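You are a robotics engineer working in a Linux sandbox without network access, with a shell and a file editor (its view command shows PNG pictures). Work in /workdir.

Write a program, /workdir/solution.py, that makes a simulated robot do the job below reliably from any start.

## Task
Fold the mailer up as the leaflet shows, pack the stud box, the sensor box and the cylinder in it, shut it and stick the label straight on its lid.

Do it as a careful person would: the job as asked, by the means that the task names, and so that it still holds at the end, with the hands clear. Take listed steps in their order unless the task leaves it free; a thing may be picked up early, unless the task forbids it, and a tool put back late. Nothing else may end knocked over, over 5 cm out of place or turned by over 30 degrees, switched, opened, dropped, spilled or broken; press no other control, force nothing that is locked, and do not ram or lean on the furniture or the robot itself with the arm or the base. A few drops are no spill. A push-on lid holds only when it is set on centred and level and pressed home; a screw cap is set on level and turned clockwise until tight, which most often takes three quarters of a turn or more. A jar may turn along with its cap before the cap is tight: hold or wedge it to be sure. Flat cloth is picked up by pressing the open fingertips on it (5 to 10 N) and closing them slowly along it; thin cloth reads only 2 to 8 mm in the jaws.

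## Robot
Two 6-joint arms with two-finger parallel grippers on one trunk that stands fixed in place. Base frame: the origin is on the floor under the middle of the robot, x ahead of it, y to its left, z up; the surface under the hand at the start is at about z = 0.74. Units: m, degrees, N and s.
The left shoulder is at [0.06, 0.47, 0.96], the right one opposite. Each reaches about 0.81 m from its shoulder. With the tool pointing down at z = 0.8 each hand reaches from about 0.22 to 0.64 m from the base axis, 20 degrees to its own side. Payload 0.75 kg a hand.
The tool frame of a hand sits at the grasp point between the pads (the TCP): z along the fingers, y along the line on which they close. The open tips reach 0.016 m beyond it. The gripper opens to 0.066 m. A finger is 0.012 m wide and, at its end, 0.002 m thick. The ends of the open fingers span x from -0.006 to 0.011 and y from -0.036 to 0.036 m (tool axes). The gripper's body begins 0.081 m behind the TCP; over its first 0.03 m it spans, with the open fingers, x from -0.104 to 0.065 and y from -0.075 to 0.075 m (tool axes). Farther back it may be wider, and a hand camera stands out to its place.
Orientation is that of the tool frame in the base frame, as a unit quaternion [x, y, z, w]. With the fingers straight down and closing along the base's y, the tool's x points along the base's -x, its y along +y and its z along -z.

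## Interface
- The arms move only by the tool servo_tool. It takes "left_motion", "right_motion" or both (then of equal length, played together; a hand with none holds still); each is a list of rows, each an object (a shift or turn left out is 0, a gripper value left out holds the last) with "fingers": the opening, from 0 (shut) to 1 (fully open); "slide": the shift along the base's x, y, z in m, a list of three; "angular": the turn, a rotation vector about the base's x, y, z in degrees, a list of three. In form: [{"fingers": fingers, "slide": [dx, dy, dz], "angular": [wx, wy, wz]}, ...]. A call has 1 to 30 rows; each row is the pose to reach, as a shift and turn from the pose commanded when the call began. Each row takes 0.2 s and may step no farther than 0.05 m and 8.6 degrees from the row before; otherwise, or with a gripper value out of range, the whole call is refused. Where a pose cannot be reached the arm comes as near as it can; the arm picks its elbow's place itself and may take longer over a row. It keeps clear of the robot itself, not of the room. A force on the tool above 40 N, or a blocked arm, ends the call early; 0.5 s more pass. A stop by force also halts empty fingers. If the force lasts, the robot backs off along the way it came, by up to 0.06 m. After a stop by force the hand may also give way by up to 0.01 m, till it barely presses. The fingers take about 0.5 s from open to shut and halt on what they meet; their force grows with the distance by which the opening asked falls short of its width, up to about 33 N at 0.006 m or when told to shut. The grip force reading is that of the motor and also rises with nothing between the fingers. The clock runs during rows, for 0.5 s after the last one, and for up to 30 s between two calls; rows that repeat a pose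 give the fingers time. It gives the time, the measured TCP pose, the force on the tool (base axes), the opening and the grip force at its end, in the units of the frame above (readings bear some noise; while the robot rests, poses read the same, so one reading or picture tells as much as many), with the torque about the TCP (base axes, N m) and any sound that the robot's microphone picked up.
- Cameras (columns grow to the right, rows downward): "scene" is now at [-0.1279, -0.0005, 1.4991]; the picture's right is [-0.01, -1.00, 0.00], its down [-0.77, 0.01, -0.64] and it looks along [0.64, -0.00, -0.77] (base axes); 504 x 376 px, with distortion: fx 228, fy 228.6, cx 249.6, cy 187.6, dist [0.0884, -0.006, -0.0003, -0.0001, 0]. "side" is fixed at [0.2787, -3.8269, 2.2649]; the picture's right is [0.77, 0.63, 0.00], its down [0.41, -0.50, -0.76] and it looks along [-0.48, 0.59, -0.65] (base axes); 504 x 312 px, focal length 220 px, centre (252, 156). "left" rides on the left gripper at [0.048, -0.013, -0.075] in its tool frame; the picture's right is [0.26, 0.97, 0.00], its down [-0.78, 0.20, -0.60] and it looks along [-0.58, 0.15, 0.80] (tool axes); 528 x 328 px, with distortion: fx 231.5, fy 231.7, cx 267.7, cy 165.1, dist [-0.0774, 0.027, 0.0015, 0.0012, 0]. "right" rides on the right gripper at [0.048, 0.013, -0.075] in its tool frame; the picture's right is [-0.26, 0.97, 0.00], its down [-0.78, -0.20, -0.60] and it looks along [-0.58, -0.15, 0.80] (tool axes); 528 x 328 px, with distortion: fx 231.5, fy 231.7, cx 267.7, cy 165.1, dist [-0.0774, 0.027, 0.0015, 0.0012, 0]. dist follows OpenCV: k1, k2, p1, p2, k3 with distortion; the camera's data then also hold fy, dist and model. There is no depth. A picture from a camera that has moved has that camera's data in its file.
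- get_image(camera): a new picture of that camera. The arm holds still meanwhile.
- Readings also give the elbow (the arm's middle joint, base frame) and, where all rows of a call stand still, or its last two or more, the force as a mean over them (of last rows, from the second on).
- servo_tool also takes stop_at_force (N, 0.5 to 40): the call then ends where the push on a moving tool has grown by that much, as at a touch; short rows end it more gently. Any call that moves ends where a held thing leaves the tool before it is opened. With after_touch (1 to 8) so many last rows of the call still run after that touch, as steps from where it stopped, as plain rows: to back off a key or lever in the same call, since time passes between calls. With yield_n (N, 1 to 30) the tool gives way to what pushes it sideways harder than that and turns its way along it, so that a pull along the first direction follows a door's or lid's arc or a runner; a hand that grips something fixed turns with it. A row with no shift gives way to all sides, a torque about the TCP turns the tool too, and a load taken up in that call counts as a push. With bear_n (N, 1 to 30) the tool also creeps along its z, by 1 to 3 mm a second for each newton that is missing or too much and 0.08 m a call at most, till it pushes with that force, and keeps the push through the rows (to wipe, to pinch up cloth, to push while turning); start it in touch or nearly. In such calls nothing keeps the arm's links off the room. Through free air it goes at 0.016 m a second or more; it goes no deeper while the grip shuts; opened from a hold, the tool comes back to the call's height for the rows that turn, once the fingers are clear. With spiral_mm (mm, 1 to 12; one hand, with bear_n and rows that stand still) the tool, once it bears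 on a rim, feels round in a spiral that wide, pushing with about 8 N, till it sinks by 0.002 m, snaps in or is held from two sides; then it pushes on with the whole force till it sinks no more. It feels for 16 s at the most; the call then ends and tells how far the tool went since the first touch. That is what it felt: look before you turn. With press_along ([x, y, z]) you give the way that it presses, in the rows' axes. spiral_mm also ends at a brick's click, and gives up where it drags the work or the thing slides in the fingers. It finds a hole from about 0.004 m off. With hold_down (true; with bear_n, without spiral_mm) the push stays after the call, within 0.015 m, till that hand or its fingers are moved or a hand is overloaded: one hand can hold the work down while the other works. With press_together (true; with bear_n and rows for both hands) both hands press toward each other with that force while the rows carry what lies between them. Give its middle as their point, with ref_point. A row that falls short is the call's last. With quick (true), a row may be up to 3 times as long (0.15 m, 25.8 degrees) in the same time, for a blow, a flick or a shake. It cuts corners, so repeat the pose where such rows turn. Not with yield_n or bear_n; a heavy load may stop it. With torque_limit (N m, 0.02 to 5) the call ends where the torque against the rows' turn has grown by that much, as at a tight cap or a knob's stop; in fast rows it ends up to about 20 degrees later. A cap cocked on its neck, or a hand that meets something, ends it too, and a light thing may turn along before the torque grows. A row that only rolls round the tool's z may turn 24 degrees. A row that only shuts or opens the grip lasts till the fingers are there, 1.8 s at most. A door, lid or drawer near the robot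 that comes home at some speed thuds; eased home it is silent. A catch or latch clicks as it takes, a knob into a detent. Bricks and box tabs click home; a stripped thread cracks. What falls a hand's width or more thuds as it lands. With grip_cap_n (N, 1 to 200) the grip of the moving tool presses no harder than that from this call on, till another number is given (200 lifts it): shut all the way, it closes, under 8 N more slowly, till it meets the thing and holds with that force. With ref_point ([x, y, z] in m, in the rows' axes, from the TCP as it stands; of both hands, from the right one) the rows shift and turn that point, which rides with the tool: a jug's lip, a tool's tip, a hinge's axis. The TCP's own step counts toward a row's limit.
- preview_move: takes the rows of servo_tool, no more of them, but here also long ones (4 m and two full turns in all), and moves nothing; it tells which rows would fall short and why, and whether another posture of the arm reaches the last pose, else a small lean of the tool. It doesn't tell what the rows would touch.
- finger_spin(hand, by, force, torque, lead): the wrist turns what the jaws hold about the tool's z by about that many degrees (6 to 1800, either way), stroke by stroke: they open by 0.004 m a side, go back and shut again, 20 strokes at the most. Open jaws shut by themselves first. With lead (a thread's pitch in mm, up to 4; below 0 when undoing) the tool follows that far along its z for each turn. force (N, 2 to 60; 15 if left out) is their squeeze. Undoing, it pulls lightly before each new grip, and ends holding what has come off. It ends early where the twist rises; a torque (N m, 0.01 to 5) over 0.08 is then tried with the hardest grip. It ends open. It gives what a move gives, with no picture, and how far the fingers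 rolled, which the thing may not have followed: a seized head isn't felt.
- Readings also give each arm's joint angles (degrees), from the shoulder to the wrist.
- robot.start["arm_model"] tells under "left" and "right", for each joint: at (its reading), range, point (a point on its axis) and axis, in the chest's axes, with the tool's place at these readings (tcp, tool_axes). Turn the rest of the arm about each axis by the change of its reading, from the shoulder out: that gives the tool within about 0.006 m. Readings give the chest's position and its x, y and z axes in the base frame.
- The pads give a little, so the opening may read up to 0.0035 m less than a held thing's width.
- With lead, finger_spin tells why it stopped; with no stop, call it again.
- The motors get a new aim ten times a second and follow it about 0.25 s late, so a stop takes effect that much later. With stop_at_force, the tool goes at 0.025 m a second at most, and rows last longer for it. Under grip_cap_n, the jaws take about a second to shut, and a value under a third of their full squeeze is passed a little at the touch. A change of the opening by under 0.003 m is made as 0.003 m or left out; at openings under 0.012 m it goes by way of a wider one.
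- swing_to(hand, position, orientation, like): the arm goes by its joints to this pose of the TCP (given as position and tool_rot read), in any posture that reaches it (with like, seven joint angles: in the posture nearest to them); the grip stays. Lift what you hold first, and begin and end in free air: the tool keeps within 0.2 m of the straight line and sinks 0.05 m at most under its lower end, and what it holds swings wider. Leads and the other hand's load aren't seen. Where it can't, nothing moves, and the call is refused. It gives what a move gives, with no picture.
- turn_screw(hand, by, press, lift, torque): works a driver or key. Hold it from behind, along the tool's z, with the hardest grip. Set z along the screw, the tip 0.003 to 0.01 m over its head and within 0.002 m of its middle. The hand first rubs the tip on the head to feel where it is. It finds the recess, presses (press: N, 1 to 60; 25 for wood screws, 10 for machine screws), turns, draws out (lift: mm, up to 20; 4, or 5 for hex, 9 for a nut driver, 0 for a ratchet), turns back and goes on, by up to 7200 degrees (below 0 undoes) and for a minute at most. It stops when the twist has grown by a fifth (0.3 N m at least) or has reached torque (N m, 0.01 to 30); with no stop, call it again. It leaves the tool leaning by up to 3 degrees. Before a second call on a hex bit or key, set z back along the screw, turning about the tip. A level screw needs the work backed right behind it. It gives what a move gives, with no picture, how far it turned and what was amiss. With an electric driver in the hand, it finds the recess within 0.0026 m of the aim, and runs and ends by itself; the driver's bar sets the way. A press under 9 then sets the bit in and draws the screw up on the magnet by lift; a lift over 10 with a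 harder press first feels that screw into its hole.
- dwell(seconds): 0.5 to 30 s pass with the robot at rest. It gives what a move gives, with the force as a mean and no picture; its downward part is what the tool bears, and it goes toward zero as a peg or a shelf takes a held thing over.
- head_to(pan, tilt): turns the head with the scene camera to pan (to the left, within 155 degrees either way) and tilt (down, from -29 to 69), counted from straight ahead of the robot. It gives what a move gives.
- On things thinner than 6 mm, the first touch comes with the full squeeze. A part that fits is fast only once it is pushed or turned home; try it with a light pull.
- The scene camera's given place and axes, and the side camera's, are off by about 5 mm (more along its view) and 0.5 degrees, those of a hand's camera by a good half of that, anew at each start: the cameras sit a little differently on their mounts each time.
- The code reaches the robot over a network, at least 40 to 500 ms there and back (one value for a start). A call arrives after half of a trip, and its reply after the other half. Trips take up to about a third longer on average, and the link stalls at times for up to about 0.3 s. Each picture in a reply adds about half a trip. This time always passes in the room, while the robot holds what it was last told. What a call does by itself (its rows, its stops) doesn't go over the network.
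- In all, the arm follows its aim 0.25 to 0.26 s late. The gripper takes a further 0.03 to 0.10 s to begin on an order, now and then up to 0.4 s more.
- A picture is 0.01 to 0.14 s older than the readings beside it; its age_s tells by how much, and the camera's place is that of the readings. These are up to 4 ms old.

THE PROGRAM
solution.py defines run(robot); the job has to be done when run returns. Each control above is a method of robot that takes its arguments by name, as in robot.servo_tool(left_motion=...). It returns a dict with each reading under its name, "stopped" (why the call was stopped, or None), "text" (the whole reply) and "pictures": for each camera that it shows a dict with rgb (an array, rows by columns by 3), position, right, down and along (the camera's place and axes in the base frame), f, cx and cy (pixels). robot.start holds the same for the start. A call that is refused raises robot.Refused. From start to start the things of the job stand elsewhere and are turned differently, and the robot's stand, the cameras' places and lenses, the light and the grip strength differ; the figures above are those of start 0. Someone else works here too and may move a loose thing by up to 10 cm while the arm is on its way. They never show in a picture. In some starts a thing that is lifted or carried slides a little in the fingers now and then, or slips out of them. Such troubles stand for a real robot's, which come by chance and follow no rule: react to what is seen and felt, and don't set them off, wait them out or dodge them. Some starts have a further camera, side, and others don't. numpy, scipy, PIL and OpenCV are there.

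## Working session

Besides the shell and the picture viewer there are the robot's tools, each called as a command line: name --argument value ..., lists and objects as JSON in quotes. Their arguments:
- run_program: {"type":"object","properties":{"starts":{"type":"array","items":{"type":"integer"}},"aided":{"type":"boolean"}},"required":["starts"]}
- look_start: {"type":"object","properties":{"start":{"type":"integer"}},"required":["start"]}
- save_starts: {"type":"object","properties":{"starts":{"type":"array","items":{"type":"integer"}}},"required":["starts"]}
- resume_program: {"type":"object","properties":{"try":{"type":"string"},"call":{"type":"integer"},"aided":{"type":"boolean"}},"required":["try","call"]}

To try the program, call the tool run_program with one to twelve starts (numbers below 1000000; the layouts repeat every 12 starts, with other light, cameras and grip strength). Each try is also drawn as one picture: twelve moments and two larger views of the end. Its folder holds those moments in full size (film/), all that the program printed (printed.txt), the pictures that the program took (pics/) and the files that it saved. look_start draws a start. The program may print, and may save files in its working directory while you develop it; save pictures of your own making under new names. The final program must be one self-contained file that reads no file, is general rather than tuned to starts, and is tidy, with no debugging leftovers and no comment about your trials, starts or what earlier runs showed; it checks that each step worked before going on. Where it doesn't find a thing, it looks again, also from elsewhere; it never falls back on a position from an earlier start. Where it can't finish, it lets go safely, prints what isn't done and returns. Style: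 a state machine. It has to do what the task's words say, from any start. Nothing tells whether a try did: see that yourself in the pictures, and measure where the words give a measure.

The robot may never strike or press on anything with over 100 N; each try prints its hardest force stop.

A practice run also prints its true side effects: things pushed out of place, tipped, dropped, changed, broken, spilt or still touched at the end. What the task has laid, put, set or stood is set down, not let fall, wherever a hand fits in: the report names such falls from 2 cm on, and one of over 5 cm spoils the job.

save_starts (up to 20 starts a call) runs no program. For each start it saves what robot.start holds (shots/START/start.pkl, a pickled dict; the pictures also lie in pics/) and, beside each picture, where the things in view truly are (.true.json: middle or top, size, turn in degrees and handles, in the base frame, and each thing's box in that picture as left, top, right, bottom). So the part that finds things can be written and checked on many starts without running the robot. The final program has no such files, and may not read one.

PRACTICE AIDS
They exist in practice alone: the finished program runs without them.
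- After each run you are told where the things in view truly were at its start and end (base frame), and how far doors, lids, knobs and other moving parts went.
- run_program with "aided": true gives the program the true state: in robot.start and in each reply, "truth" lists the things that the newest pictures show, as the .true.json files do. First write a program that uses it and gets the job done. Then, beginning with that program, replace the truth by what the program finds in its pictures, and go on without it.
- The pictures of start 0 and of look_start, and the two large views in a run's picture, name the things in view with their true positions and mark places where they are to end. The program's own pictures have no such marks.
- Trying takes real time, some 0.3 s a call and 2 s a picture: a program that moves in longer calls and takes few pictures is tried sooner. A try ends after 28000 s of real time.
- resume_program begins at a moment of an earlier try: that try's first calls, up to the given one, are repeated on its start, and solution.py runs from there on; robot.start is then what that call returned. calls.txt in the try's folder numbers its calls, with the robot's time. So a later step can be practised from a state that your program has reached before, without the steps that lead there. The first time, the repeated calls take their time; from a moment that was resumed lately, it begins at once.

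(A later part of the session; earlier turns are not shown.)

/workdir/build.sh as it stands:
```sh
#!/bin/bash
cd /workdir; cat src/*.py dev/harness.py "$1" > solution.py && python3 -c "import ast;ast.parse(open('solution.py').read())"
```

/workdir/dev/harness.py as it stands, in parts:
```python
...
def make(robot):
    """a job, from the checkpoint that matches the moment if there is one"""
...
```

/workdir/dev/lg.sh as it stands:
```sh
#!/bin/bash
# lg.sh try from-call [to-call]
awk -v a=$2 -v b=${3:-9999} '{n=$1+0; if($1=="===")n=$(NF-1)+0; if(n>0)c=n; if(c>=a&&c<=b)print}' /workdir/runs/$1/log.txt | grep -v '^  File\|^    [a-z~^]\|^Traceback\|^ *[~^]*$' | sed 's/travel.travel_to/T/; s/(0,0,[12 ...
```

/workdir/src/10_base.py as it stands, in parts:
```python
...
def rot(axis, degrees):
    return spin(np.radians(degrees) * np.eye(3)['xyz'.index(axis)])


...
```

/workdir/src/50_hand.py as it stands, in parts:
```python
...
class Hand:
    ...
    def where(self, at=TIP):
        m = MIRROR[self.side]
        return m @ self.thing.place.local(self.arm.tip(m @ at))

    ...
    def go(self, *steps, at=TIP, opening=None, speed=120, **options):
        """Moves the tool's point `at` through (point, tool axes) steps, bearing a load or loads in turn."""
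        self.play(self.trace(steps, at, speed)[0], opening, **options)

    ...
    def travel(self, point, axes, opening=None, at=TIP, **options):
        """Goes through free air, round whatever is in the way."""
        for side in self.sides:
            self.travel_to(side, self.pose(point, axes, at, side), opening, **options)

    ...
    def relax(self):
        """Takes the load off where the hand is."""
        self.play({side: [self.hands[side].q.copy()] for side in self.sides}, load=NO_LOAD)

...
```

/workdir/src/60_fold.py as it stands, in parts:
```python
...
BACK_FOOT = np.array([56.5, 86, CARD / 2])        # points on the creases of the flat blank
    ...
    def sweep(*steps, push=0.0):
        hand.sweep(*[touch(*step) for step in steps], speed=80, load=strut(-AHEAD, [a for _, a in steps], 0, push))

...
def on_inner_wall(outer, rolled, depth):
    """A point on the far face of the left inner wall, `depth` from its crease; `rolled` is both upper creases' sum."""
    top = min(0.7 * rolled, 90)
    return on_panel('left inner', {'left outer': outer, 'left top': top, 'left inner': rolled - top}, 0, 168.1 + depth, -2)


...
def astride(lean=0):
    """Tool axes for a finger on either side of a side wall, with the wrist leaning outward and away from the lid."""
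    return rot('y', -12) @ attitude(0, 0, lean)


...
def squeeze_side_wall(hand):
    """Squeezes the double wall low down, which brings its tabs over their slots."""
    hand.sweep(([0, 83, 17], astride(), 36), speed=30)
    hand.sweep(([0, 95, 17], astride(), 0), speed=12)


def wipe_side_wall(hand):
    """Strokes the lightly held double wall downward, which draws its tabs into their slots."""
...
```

resume_program --try "088_start101" --call 188 --aided true

```text
start 101: the program ran to its end; ended at 534 s after 117 calls; force stops 0; side effects: spares box right back ear is still touched; spares box left side is still touched; spares box left inner is still touched; picture: runs/089_start101/film.png
truly, at the start (base frame, m): mailer middle [0.357, 0.131, 0.741], turned -115.0 degrees; stud box middle [0.568, 0.302, 0.749], turned 151.0 degrees; mailer inside top [0.361, 0.129, 0.743], turned -115.0 degrees; sensor box middle [0.306, 0.442, 0.748], turned 177.0 degrees; cylinder middle [0.535, 0.471, 0.748], turned -60.0 degrees; label middle [0.393, -0.263, 0.815], turned -88.0 degrees; mailer left front ear middle [0.33, 0.277, 0.741], turned to -0.0 degrees (shut 90.0, open 0.0); mailer left inner wall middle [0.442, 0.311, 0.741], turned to 0.0 degrees (shut 90.0, open 0.0); mailer left wall top middle [0.427, 0.28, 0.741], turned to 0.0 degrees (shut 90.0, open 0.0); mailer left outer wall middle [0.412, 0.249, 0.741], turned to -0.0 degrees (shut 90.0, open 0.0); mailer front wall middle [0.278, 0.168, 0.741], turned to 0.0 degrees (shut 90.0, open 0.0); mailer left back ear middle [0.487, 0.203, 0.741], turned to 0.0 degrees (shut 90.0, open 0.0); mailer right wall top middle [0.287, -0.018, 0.741], turned to 0.0 degrees (shut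 90.0, open 0.0); mailer right outer wall middle [0.302, 0.013, 0.741], turned to -0.0 degrees (shut 90.0, open 0.0); mailer right inner wall middle [0.273, -0.049, 0.741], turned to 0.0 degrees (shut 90.0, open 0.0); mailer right front ear middle [0.228, 0.059, 0.741], turned to -0.0 degrees (shut 90.0, open 0.0)
truly, at the end (base frame, m): mailer middle [0.408, 0.058, 0.741], turned -91.0 degrees; stud box middle [0.568, 0.302, 0.749], turned 151.0 degrees; mailer inside top [0.412, 0.058, 0.743], turned -91.0 degrees; sensor box middle [0.306, 0.442, 0.748], turned 177.0 degrees; cylinder middle [0.535, 0.471, 0.748], turned -60.0 degrees; label middle [0.393, -0.263, 0.815], turned -88.0 degrees; mailer left inner wall middle [0.409, 0.135, 0.78], turned to 78.8 degrees (shut 90.0, open 0.0); mailer left outer wall middle [0.41, 0.157, 0.773], turned to 89.6 degrees (shut 90.0, open 0.0); mailer right back ear middle [0.437, -0.037, 0.771], turned to 90.8 degrees (shut 90.0, open 0.0); mailer left wall top middle [0.409, 0.154, 0.806], turned to 70.9 degrees (shut 90.0, open 0.0); mailer left back ear middle [0.44, 0.153, 0.771], turned to 89.5 degrees (shut 90.0, open 0.0); mailer left front ear middle [0.378, 0.154, 0.772], turned to 89.5 degrees (shut 90.0, open 0.0); mailer right front ear middle [0.374, -0.038, 0.772], turned to 85.3 degrees (shut 90.0, open 0.0); mailer right outer wall middle [0.406, -0.072, 0.742], turned to 0.5 degrees (shut 90.0, open 0.0); mailer right wall top middle [0.405, -0.107, 0.742], turned to 0.3 degrees (shut 90.0, open 0.0); mailer right lid wing middle [0.498, -0.053, 0.846], turned to -0.5 degrees (shut 90.0, open 0.0)
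truly, parts that move: mailer left front ear turns from 90 (shut) to 0 (open) degrees: -0 at the start, -34 to 151.7 on the way, 89.5 at the end; mailer left inner wall turns from 90 (shut) to 0 (open) degrees: 0 at the start, 0 to 82.9 on the way, 78.8 at the end; mailer left wall top turns from 90 (shut) to 0 (open) degrees: 0 at the start, -2.8 to 89.6 on the way, 70.9 at the end; mailer left outer wall turns from 90 (shut) to 0 (open) degrees: -0 at the start, -0.1 to 91.9 on the way, 89.6 at the end; mailer front wall turns from 90 (shut) to 0 (open) degrees: 0 at the start, 0 to 149.9 on the way, 89.3 at the end; mailer left back ear turns from 90 (shut) to 0 (open) degrees: 0 at the start, -17.8 to 143.6 on the way, 89.5 at the end; mailer right wall top turns from 90 (shut) to 0 (open) degrees: 0 at the start, 0 to 0.4 on the way, 0.3 at the end; mailer right outer wall turns from 90 (shut) to 0 (open) degrees: -0 at the start, -0 to 0.5 on the way, 0.5 at the end
ck 231
ck 293
```

```bash
cd /workdir; W=150 dev/lg.sh 089_start101 230 256;  W=150 dev/lg.sh 089_start101 293 310
```

```text
230 run.pinch_inner_wall m(-1,0,1,a-1,t0)  | l(0,194,28)e(0,1,1)f(-2,1,2)w48
231 pinch_inner_wall.sweep m(-1,2,1,a-1,t0) Li=58 Lt=5 | l(2,185,32)e(2,2,-1)f(-0,2,-2)w2
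232 run.crease_side_wall m(-1,2,1,a-1,t0) Li=52 Lo=11 | l(1,182,44)e(2,3,-2)f(3,1,-5)w2
233 run.crease_side_wall m(-2,2,1,a-1,t0) Li=46 Lo=21 | l(1,177,56)e(1,2,-2)f(3,1,-5)w2
234 run.crease_side_wall m(-2,2,1,a-1,t0) Li=40 Lo=31 Lt=3 | l(1,171,68)e(1,3,-2)f(3,2,-4)w2
235 run.crease_side_wall m(-2,2,1,a-1,t0) Li=34 Lo=41 | l(1,162,78)e(1,3,-2)f(2,2,-4)w2
236 run.crease_side_wall m(-2,2,1,a-0,t0) Li=26 Lo=53 Lt=0 | l(0,151,88)e(0,2,-1)f(0,2,-4)w2
237 run.crease_side_wall m(-3,3,2,a-0,t0) Li=21 Lo=62 | l(-1,139,95)e(-1,2,-1)f(-1,3,-3)w2
238 run.crease_side_wall m(-3,3,2,a-0,t0) Li=15 Lo=72 Lt=-2 | l(-0,127,100)e(-0,2,-1)f(-2,4,-4)w2
239 run.crease_side_wall m(-3,3,2,a-0,t0) Lbe=85 Li=10 Lo=81 | l(-0,115,102)e(-0,4,-2)f(-2,5,-3)w2
240 run.crease_side_wall m(-3,3,2,a-0,t0) Lbe=90 Lfe=90 Li=4 Lo=90 | l(0,102,103)e(0,4,-2)f(-1,6,-4)w2
241 crease_side_wall.grip m(-3,3,2,a-0,t0) Li=6 | l(0,102,103)e(0,3,-2)f(-2,3,-3)w3
242 run.crease_side_wall m(-3,3,1,a-0,t0) Lbe=94 Lfe=97 Li=8 | l(-3,101,61)e(-3,3,-2)f(1,1,4)w3
243 crease_side_wall.grip m(-3,3,1,a-0,t0)  | l(-3,101,61)e(-3,3,-2)f(1,1,12)w2
244 run.crease_side_wall m(-3,3,1,a-0,t0) Lbe=87 Lfe=88 Lo=83 Lt=8 | l(-3,110,61)e(-3,-5,-2)f(5,-8,-6)w3
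245 run.crease_side_wall m(-3,3,1,a-0,t0) Lbe=82 Lo=72 Lt=21 | l(-4,123,58)e(-4,-7,2)f(-1,-5,3)w4
246 run.crease_side_wall m(-3,3,1,a-0,t0) Lo=57 Lt=42 | l(-3,137,52)e(-3,-6,6)f(-4,-1,7)w5
247 run.crease_side_wall m(-2,3,1,a-0,t0) Li=4 Lo=33 Lt=73 | l(-2,154,36)e(-2,2,3)f(-5,5,6)w6
248 run.crease_side_wall m(-2,2,1,a-1,t0) Li=7 Lo=11 Lt=90 | l(-1,164,16)e(-1,4,2)f(-6,9,6)w2
249 run.crease_side_wall m(-2,2,1,a-1,t0) Lo=26 Lt=73 | l(-1,158,32)e(-1,5,-1)f(2,3,0)w2
250 run.crease_side_wall m(-1,2,1,a-1,t0) Li=5 Lo=42 Lt=54 | l(-1,148,47)e(-0,6,1)f(1,2,2)w2
251 run.crease_side_wall m(-1,1,1,a-1,t0) Li=3 Lo=62 Lt=32 | l(-0,131,61)e(-0,1,5)f(-3,4,4)w2
252 run.crease_side_wall m(-1,1,1,a-1,t0) Lbe=84 Lo=78 Lt=14 | l(0,115,67)e(0,0,4)f(-1,2,-0)w2
253 run.crease_side_wall m(-1,1,2,a-1,t0) Lbe=93 Lfe=94 Lo=91 Lt=-2 | l(0,100,69)e(0,-1,5)f(-1,2,-3)w2
254 run.crease_side_wall m(-1,1,1,a-1,t0) Lbe=82 Lfe=87 Lo=74 Lt=10 | l(0,119,65)e(0,-1,5)f(1,-2,3)w2
255 run.crease_side_wall m(-1,1,1,a-1,t0) Lo=53 Lt=26 | l(0,140,55)e(0,1,5)f(1,2,5)w2
256 crease_side_wall.grip m(-1,1,1,a-1,t0) Li=15 Lo=42 | l(-0,139,55)e(0,-0,5)f(1,0,0)w44
293 SEE (0.4105, 0.0688, -0.9) ba:92 !Rbe:98/89 ; m(-0,2,2,a-1,t0)  | 
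294 T m(-1,2,2,a-1,t0)  | l(1,199,131)e(0,1,-1)f(5,-0,-2)w20
295 run.roll_side_wall m(-1,1,2,a-1,t0) Lo=40 | l(1,193,73)e(-1,0,1)f(1,1,2)w20
296 roll_side_wall.sweep m(-1,1,2,a-1,t0) Lbe=88 Li=26 Lo=47 Lt=30 | l(1,153,73)e(-0,0,1)f(-3,3,2)w20
297 roll_side_wall.sweep m(-1,1,2,a-1,t0) Lo=63 | l(2,135,79)e(0,1,0)f(-3,2,1)w30
298 roll_side_wall.sweep m(-2,1,2,a-0,t0) Li=28 Lo=75 Lt=34 | l(1,117,77)e(-1,1,1)f(-3,3,2)w45
299 roll_side_wall.sweep m(-2,1,1,a-0,t0) Lfe=89 Li=31 Lo=87 Lt=38 | l(2,97,72)e(-1,0,2)f(-2,3,2)w50
300 roll_side_wall.sweep m(-2,1,1,a-0,t0) Li=35 Lo=90 Lt=43 | l(2,87,68)e(-0,-1,2)f(-4,3,2)w46
301 roll_side_wall.sweep m(-2,1,1,a-0,t0) Lbe=90 Li=41 Lt=50 | l(2,83,62)e(-0,1,2)f(-4,5,3)w42
302 roll_side_wall.sweep m(-2,1,1,a-0,t0) Li=48 Lt=57 | l(3,81,55)e(2,1,2)f(-2,6,5)w42
303 roll_side_wall.sweep m(-2,-0,1,a-0,t0) Li=60 Lt=60 | l(4,82,49)e(3,1,4)f(-3,7,6)w39
304 roll_side_wall.sweep m(-2,-2,1,a-0,t0) Li=70 Lt=68 | l(2,83,40)e(2,1,2)f(-4,6,4)w35
305 roll_side_wall.sweep m(-2,-2,1,a-0,t0) Li=79 Lt=71 | l(1,84,32)e(1,0,2)f(-4,4,4)w31
```

```bash
cd /workdir; cat > dev/e31.py <<'E'
RESUME=[('089_start101',293)]
def roll2(hand,steps,loads=None):
    def touch(outer, rolled, depth, lean, opening=None):
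        axes, inner = astride(lean), on_inner_wall(outer, rolled, depth)
        opening = (100.2 - inner[1]) / axes[1, 1] if opening is None else opening
        return inner + axes[:, 1] * opening / 2, axes, opening
    point, axes, _ = touch(*steps[0])
    hand.travel(point + [0, 45, 60], axes, 20)
    hand.go((point + [0, 40, 0], axes))
    hand.sweep(*[touch(*s) for s in steps[:4]])
    for s in steps[4:]: hand.sweep(touch(*s))
def run(robot):
    job,state=make(robot); hand=job.left
    roll2(hand,((45, 50, 16, 30, 20), (60, 54, 15, 30, 24), (75, 58, 14, 30, 30), (88, 64, 13, 30, 34),
               (90, 80, 13, 30, 32), (90, 100, 13, 30), (90, 120, 14, 28), (90, 135, 16, 22), (90, 145, 26, 12), (90, 150, 42, 0)))
    squeeze_side_wall(hand); wipe_side_wall(hand)
E
./build.sh dev/e31.py
```

```text
(no output)
```

resume_program --try "089_start101" --call 293 --aided true

```text
start 101: the program ran to its end; ended at 551 s after 20 calls; force stops 0; side effects: spares box right back ear is still touched; spares box left side is still touched; spares box left inner is still touched; picture: runs/090_start101/film.png
truly, at the start (base frame, m): mailer middle [0.357, 0.131, 0.741], turned -115.0 degrees; stud box middle [0.568, 0.302, 0.749], turned 151.0 degrees; mailer inside top [0.361, 0.129, 0.743], turned -115.0 degrees; sensor box middle [0.306, 0.442, 0.748], turned 177.0 degrees; cylinder middle [0.535, 0.471, 0.748], turned -60.0 degrees; label middle [0.393, -0.263, 0.815], turned -88.0 degrees; mailer left front ear middle [0.33, 0.277, 0.741], turned to -0.0 degrees (shut 90.0, open 0.0); mailer left inner wall middle [0.442, 0.311, 0.741], turned to 0.0 degrees (shut 90.0, open 0.0); mailer left wall top middle [0.427, 0.28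, 0.741], turned to 0.0 degrees (shut 90.0, open 0.0); mailer left outer wall middle [0.412, 0.249, 0.741], turned to -0.0 degrees (shut 90.0, open 0.0); mailer front wall middle [0.278, 0.168, 0.741], turned to 0.0 degrees (shut 90.0, open 0.0); mailer left back ear middle [0.487, 0.203, 0.741], turned to 0.0 degrees (shut 90.0, open 0.0); mailer right wall top middle [0.287, -0.018, 0.741], turned to 0.0 degrees (shut 90.0, open 0.0); mailer right outer wall middle [0.302, 0.013, 0.741], turned to -0.0 degrees (shut 90.0, open 0.0); mailer right inner wall middle [0.273, -0.049, 0.741], turned to 0.0 degrees (shut 90.0, open 0.0); mailer right front ear middle [0.228, 0.059, 0.741], turned to -0.0 degrees (shut 90.0, open 0.0)
truly, at the end (base frame, m): mailer middle [0.414, 0.061, 0.742], turned -94.0 degrees; stud box middle [0.568, 0.302, 0.749], turned 151.0 degrees; mailer inside top [0.418, 0.061, 0.743], turned -94.0 degrees; sensor box middle [0.306, 0.442, 0.748], turned 177.0 degrees; cylinder middle [0.535, 0.471, 0.748], turned -60.0 degrees; label middle [0.393, -0.263, 0.815], turned -88.0 degrees; mailer left outer wall middle [0.421, 0.159, 0.774], turned to 89.9 degrees (shut 90.0, open 0.0); mailer left inner wall middle [0.42, 0.153, 0.776], turned to 108.0 degrees (shut 90.0, open 0.0); mailer right back ear middle [0.438, -0.037, 0.771], turned to 87.2 degrees (shut 90.0, open 0.0); mailer left front ear middle [0.389, 0.158, 0.773], turned to 89.5 degrees (shut 90.0, open 0.0); mailer left wall top middle [0.42, 0.156, 0.806], turned to 72.1 degrees (shut 90.0, open 0.0); mailer left back ear middle [0.451, 0.154, 0.772], turned to 89.6 degrees (shut 90.0, open 0.0); mailer right front ear middle [0.375, -0.033, 0.772], turned to 85.2 degrees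 (shut 90.0, open 0.0); mailer right outer wall middle [0.405, -0.068, 0.742], turned to 0.5 degrees (shut 90.0, open 0.0); mailer right wall top middle [0.402, -0.103, 0.742], turned to 0.3 degrees (shut 90.0, open 0.0); mailer right lid wing middle [0.498, -0.055, 0.846], turned to -0.5 degrees (shut 90.0, open 0.0)
truly, parts that move: mailer left front ear turns from 90 (shut) to 0 (open) degrees: -0 at the start, -15.5 to 151.7 on the way, 89.5 at the end; mailer left inner wall turns from 90 (shut) to 0 (open) degrees: 0 at the start, 0 to 111.5 on the way, 108 at the end; mailer left wall top turns from 90 (shut) to 0 (open) degrees: 0 at the start, -2.8 to 89.6 on the way, 72.1 at the end; mailer left outer wall turns from 90 (shut) to 0 (open) degrees: -0 at the start, -0.1 to 91.9 on the way, 89.9 at the end; mailer front wall turns from 90 (shut) to 0 (open) degrees: 0 at the start, 0 to 92.4 on the way, 89.3 at the end; mailer left back ear turns from 90 (shut) to 0 (open) degrees: 0 at the start, -5.4 to 143.6 on the way, 89.6 at the end; mailer right wall top turns from 90 (shut) to 0 (open) degrees: 0 at the start, 0 to 0.4 on the way, 0.3 at the end; mailer right outer wall turns from 90 (shut) to 0 (open) degrees: -0 at the start, -0 to 0.6 on the way, 0.5 at the end
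```

```bash
cd /workdir; dev/lg.sh 090_start101 293
```

```text
294 T m(-0,2,2,a-1,t0) ba=92 fr=89 Lbe=82 Lfe=87 Li=15 Lo=41 Lt=26 li=-43 Rbe=89 Rfe=85 | l(1,200,123)e(0,1,-1)f(5,-1,-2)w20
295 run.roll2 m(-1,2,2,a-1,t0)  | l(0,194,64)e(-1,0,-0)f(-1,1,2)w20
296 roll2.sweep m(-2,1,1,a-0,t0) Lbe=89 Lfe=89 Li=30 Lo=87 Lt=39 | l(2,101,71)e(-0,1,2)f(-4,3,3)w34
297 roll2.sweep m(-2,1,1,a-0,t0) Li=35 Lo=89 Lt=45 | l(2,94,68)e(0,-0,3)f(-4,3,3)w31
298 roll2.sweep m(-2,1,1,a-0,t0) Li=40 Lt=53 | l(2,90,64)e(1,1,4)f(-5,6,5)w26
299 roll2.sweep m(-2,1,1,a-0,t0) Li=46 Lt=59 | l(3,90,60)e(2,0,6)f(-6,8,8)w26
   [300] stopped in row 3 (left hand): the held thing left the tool; the commanded pose is now the measured one
301 roll2.sweep m(-2,-1,1,a-0,t0) Li=70 Lt=70 | l(2,90,52)e(1,0,2)f(-4,6,7)w22 r(23,-98,33)e(2,-3,0)f(-1,-2,0)w2
302 roll2.sweep m(-2,-1,1,a-0,t0) Lt=78 | l(2,88,42)e(2,0,1)f(-2,3,5)w24
303 roll2.sweep m(-2,-1,1,a-0,t0)  | l(1,85,28)e(1,0,-1)f(-2,2,4)w31
304 squeeze_side_wall.sweep m(-2,-1,1,a-0,t0) Lt=82 | l(1,83,17)e(1,-0,0)f(-1,4,5)w35
305 squeeze_side_wall.sweep m(-2,-2,2,a-0,t0) Li=111 Lt=69 | l(1,94,15)e(1,-1,-2)f(3,-5,-1)w8
306 wipe_side_wall.grip m(-2,-1,2,a-0,t0) Li=100 | l(0,95,15)e(0,0,-2)f(3,-4,-3)w30
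307 run.wipe_side_wall m(-0,1,2,a-2,t0) Li=98 Lt=67 | l(-1,96,24)e(-1,1,-4)f(1,-2,-2)w30
310 wipe_side_wall.grip m(4,1,2,a-3,t0) Li=112 | l(-0,97,29)e(-1,2,-0)f(2,-2,0)w8
311 wipe_side_wall.grip m(4,1,2,a-3,t0)  | l(-1,97,29)e(-1,2,0)f(2,-1,-1)w8
312 run.wipe_side_wall m(4,-0,2,a-3,t0) Li=109 Lt=71 | l(2,97,15)e(2,2,7)f(-4,6,18)w9
313 wipe_side_wall.relax m(4,1,2,a-3,t0)  | l(2,98,15)e(0,1,1)f(3,-4,-0)w8
```

```bash
cd /workdir; cat > dev/e31.py <<'E'
RESUME=[('089_start101',293)]
def touch(outer, rolled, depth, lean, opening=None):
    axes, inner = astride(lean), on_inner_wall(outer, rolled, depth)
    opening = (100.2 - inner[1]) / axes[1, 1] if opening is None else opening
    return inner + axes[:, 1] * opening / 2, axes, opening
def ease(hand,by=5.5):
    hand.relax()
    turn=rot('y',by)
    hand.go((BACK_FOOT+turn@(hand.where()-BACK_FOOT),turn@hand.axes()),speed=10)
def run(robot):
    job,state=make(robot); hand=job.left
    steps=((45, 50, 16, 30, 20), (60, 54, 15, 30, 24), (75, 58, 14, 30, 30), (88, 64, 13, 30, 34),
               (90, 80, 13, 30, 32), (90, 95, 13, 30), (90, 120, 14, 28), (90, 135, 16, 22), (90, 145, 26, 12), (90, 150, 42, 0))
    point, axes, _ = touch(*steps[0])
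    hand.travel(point + [0, 45, 60], axes, 20)
    hand.go((point + [0, 40, 0], axes))
    hand.sweep(*[touch(*s) for s in steps[:6]])
    ease(job.right)
    for s in steps[6:]: hand.sweep(touch(*s))
    squeeze_side_wall(hand); wipe_side_wall(hand)
E
./build.sh dev/e31.py
```

```text
(no output)
```

resume_program --try "089_start101" --call 293 --aided true

```text
start 101: the program ran to its end; ended at 546 s after 20 calls; force stops 0; side effects: spares box right back ear is still touched; spares box left side is still touched; spares box left inner is still touched; picture: runs/091_start101/film.png
truly, at the start (base frame, m): mailer middle [0.357, 0.131, 0.741], turned -115.0 degrees; stud box middle [0.568, 0.302, 0.749], turned 151.0 degrees; mailer inside top [0.361, 0.129, 0.743], turned -115.0 degrees; sensor box middle [0.306, 0.442, 0.748], turned 177.0 degrees; cylinder middle [0.535, 0.471, 0.748], turned -60.0 degrees; label middle [0.393, -0.263, 0.815], turned -88.0 degrees; mailer left front ear middle [0.33, 0.277, 0.741], turned to -0.0 degrees (shut 90.0, open 0.0); mailer left inner wall middle [0.442, 0.311, 0.741], turned to 0.0 degrees (shut 90.0, open 0.0); mailer left wall top middle [0.427, 0.28, 0.741], turned to 0.0 degrees (shut 90.0, open 0.0); mailer left outer wall middle [0.412, 0.249, 0.741], turned to -0.0 degrees (shut 90.0, open 0.0); mailer front wall middle [0.278, 0.168, 0.741], turned to 0.0 degrees (shut 90.0, open 0.0); mailer left back ear middle [0.487, 0.203, 0.741], turned to 0.0 degrees (shut 90.0, open 0.0); mailer right wall top middle [0.287, -0.018, 0.741], turned to 0.0 degrees (shut 90.0, open 0.0); mailer right outer wall middle [0.302, 0.013, 0.741], turned to -0.0 degrees (shut 90.0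, open 0.0); mailer right inner wall middle [0.273, -0.049, 0.741], turned to 0.0 degrees (shut 90.0, open 0.0); mailer right front ear middle [0.228, 0.059, 0.741], turned to -0.0 degrees (shut 90.0, open 0.0)
truly, at the end (base frame, m): mailer middle [0.412, 0.059, 0.741], turned -91.0 degrees; stud box middle [0.568, 0.302, 0.749], turned 151.0 degrees; mailer inside top [0.416, 0.059, 0.743], turned -91.0 degrees; sensor box middle [0.306, 0.442, 0.748], turned 177.0 degrees; cylinder middle [0.535, 0.471, 0.748], turned -60.0 degrees; label middle [0.393, -0.263, 0.815], turned -88.0 degrees; mailer left outer wall middle [0.414, 0.158, 0.773], turned to 89.7 degrees (shut 90.0, open 0.0); mailer left inner wall middle [0.414, 0.151, 0.774], turned to 98.6 degrees (shut 90.0, open 0.0); mailer right back ear middle [0.444, -0.036, 0.773], turned to 89.9 degrees (shut 90.0, open 0.0); mailer left front ear middle [0.382, 0.155, 0.772], turned to 89.5 degrees (shut 90.0, open 0.0); mailer left back ear middle [0.447, 0.154, 0.773], turned to 89.5 degrees (shut 90.0, open 0.0); mailer left wall top middle [0.414, 0.154, 0.805], turned to 81.8 degrees (shut 90.0, open 0.0); mailer right front ear middle [0.378, -0.037, 0.772], turned to 85.2 degrees (shut 90.0, open 0.0); mailer right outer wall middle [0.41, -0.071, 0.742], turned to 0.2 degrees (shut 90.0, open 0.0); mailer right wall top middle [0.409, -0.106, 0.742], turned to 0.3 degrees (shut 90.0, open 0.0); mailer right lid wing middle [0.51, -0.053, 0.843], turned to -0.5 degrees (shut 90.0, open 0.0)
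truly, parts that move: mailer left front ear turns from 90 (shut) to 0 (open) degrees: -0 at the start, -0 to 90 on the way, 89.5 at the end; mailer left inner wall turns from 90 (shut) to 0 (open) degrees: 0 at the start, 0 to 109.9 on the way, 98.6 at the end; mailer left wall top turns from 90 (shut) to 0 (open) degrees: 0 at the start, 0 to 92 on the way, 81.8 at the end; mailer left outer wall turns from 90 (shut) to 0 (open) degrees: -0 at the start, -0 to 90.4 on the way, 89.7 at the end; mailer front wall turns from 90 (shut) to 0 (open) degrees: 0 at the start, 0 to 89.4 on the way, 89.3 at the end; mailer left back ear turns from 90 (shut) to 0 (open) degrees: 0 at the start, 0 to 90 on the way, 89.5 at the end; mailer right wall top turns from 90 (shut) to 0 (open) degrees: 0 at the start, 0 to 0.3 on the way, 0.3 at the end; mailer right outer wall turns from 90 (shut) to 0 (open) degrees: -0 at the start, -0 to 0.5 on the way, 0.2 at the end
```

```bash
cd /workdir; dev/lg.sh 091_start101 293
```

```text
294 T m(-0,2,2,a-1,t0) ba=92 fr=89 Lbe=82 Lfe=87 Li=15 Lo=41 Lt=26 li=-43 Rbe=89 Rfe=85 | l(1,199,123)e(-0,1,-1)f(5,-1,-2)w20
295 <module>.run m(-1,2,2,a-1,t0)  | l(0,194,65)e(-1,1,1)f(0,0,1)w20
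296 run.sweep m(-2,1,1,a-0,t0) Lbe=90 Lfe=90 Li=39 Lo=90 Lt=50 | l(2,90,66)e(1,1,4)f(-4,6,6)w25
297 ease.relax m(-1,-0,1,a-0,t0)  | r(22,-98,33)e(-0,-1,0)f(2,5,0)w2
298 run.ease m(-1,-1,1,a-0,t0)  | r(27,-98,36)e(2,-0,-0)f(-4,-5,1)w2
299 run.sweep m(-0,-1,1,a-0,t0) Li=46 Lt=64 | l(3,88,59)e(2,-1,5)f(-2,4,4)w25
300 run.sweep m(-0,-2,1,a-0,t0) Li=54 Lt=72 | l(3,88,56)e(2,-1,5)f(-3,4,5)w23
301 run.sweep m(-0,-2,1,a1,t0) Li=58 Lt=82 | l(2,86,46)e(1,-1,4)f(-2,2,3)w26
302 run.sweep m(-0,-2,1,a1,t0) Li=62 Lt=88 | l(1,84,31)e(1,-0,2)f(-4,4,3)w30
303 squeeze_side_wall.sweep m(-0,-2,1,a1,t0) Lt=92 | l(1,82,19)e(1,-1,2)f(-2,4,3)w35
304 squeeze_side_wall.sweep m(1,-4,2,a1,t0) Li=110 Lt=70 Rbe=91 | l(2,92,20)e(2,-3,3)f(5,-5,0)w8
305 wipe_side_wall.grip m(1,-4,2,a1,t0)  | l(1,93,20)e(1,-2,3)f(2,-3,-2)w30
306 run.wipe_side_wall m(1,-4,1,a1,t0)  | l(-1,96,27)e(-1,1,-1)f(1,-1,-4)w30
310 wipe_side_wall.grip m(-0,-2,2,a1,t0)  | l(-1,95,29)e(-1,-0,0)f(0,-1,2)w8
311 wipe_side_wall.grip m(-0,-2,1,a1,t0)  | l(-1,95,29)e(-0,-0,0)f(-1,-0,4)w8
   [312] heard: click, click
312 run.wipe_side_wall m(2,-1,1,a-0,t0) Li=99 Lt=82 | l(-0,96,6)e(-0,1,-2)f(1,-3,7)w9
313 wipe_side_wall.relax m(2,-1,1,a-0,t0)  | l(0,96,5)e(0,-0,-1)f(1,-2,5)w9
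```

```bash
cd /workdir && ls && wc -l src/*.py
```

```text
build.sh
dev
mont.py
old
pics
runs
shots
solution.py
src
start0
    89 src/10_base.py
   277 src/20_arm.py
    48 src/25_box.py
   113 src/27_bench.py
   117 src/30_view.py
   176 src/33_shape.py
    81 src/37_cal.py
    15 src/40_survey.py
   115 src/45_eyes.py
   123 src/50_hand.py
   223 src/60_fold.py
    85 src/65_pack.py
    82 src/70_shut.py
    61 src/75_label.py
   534 src/90_job.py
     6 src/99_run.py
  2145 total
```

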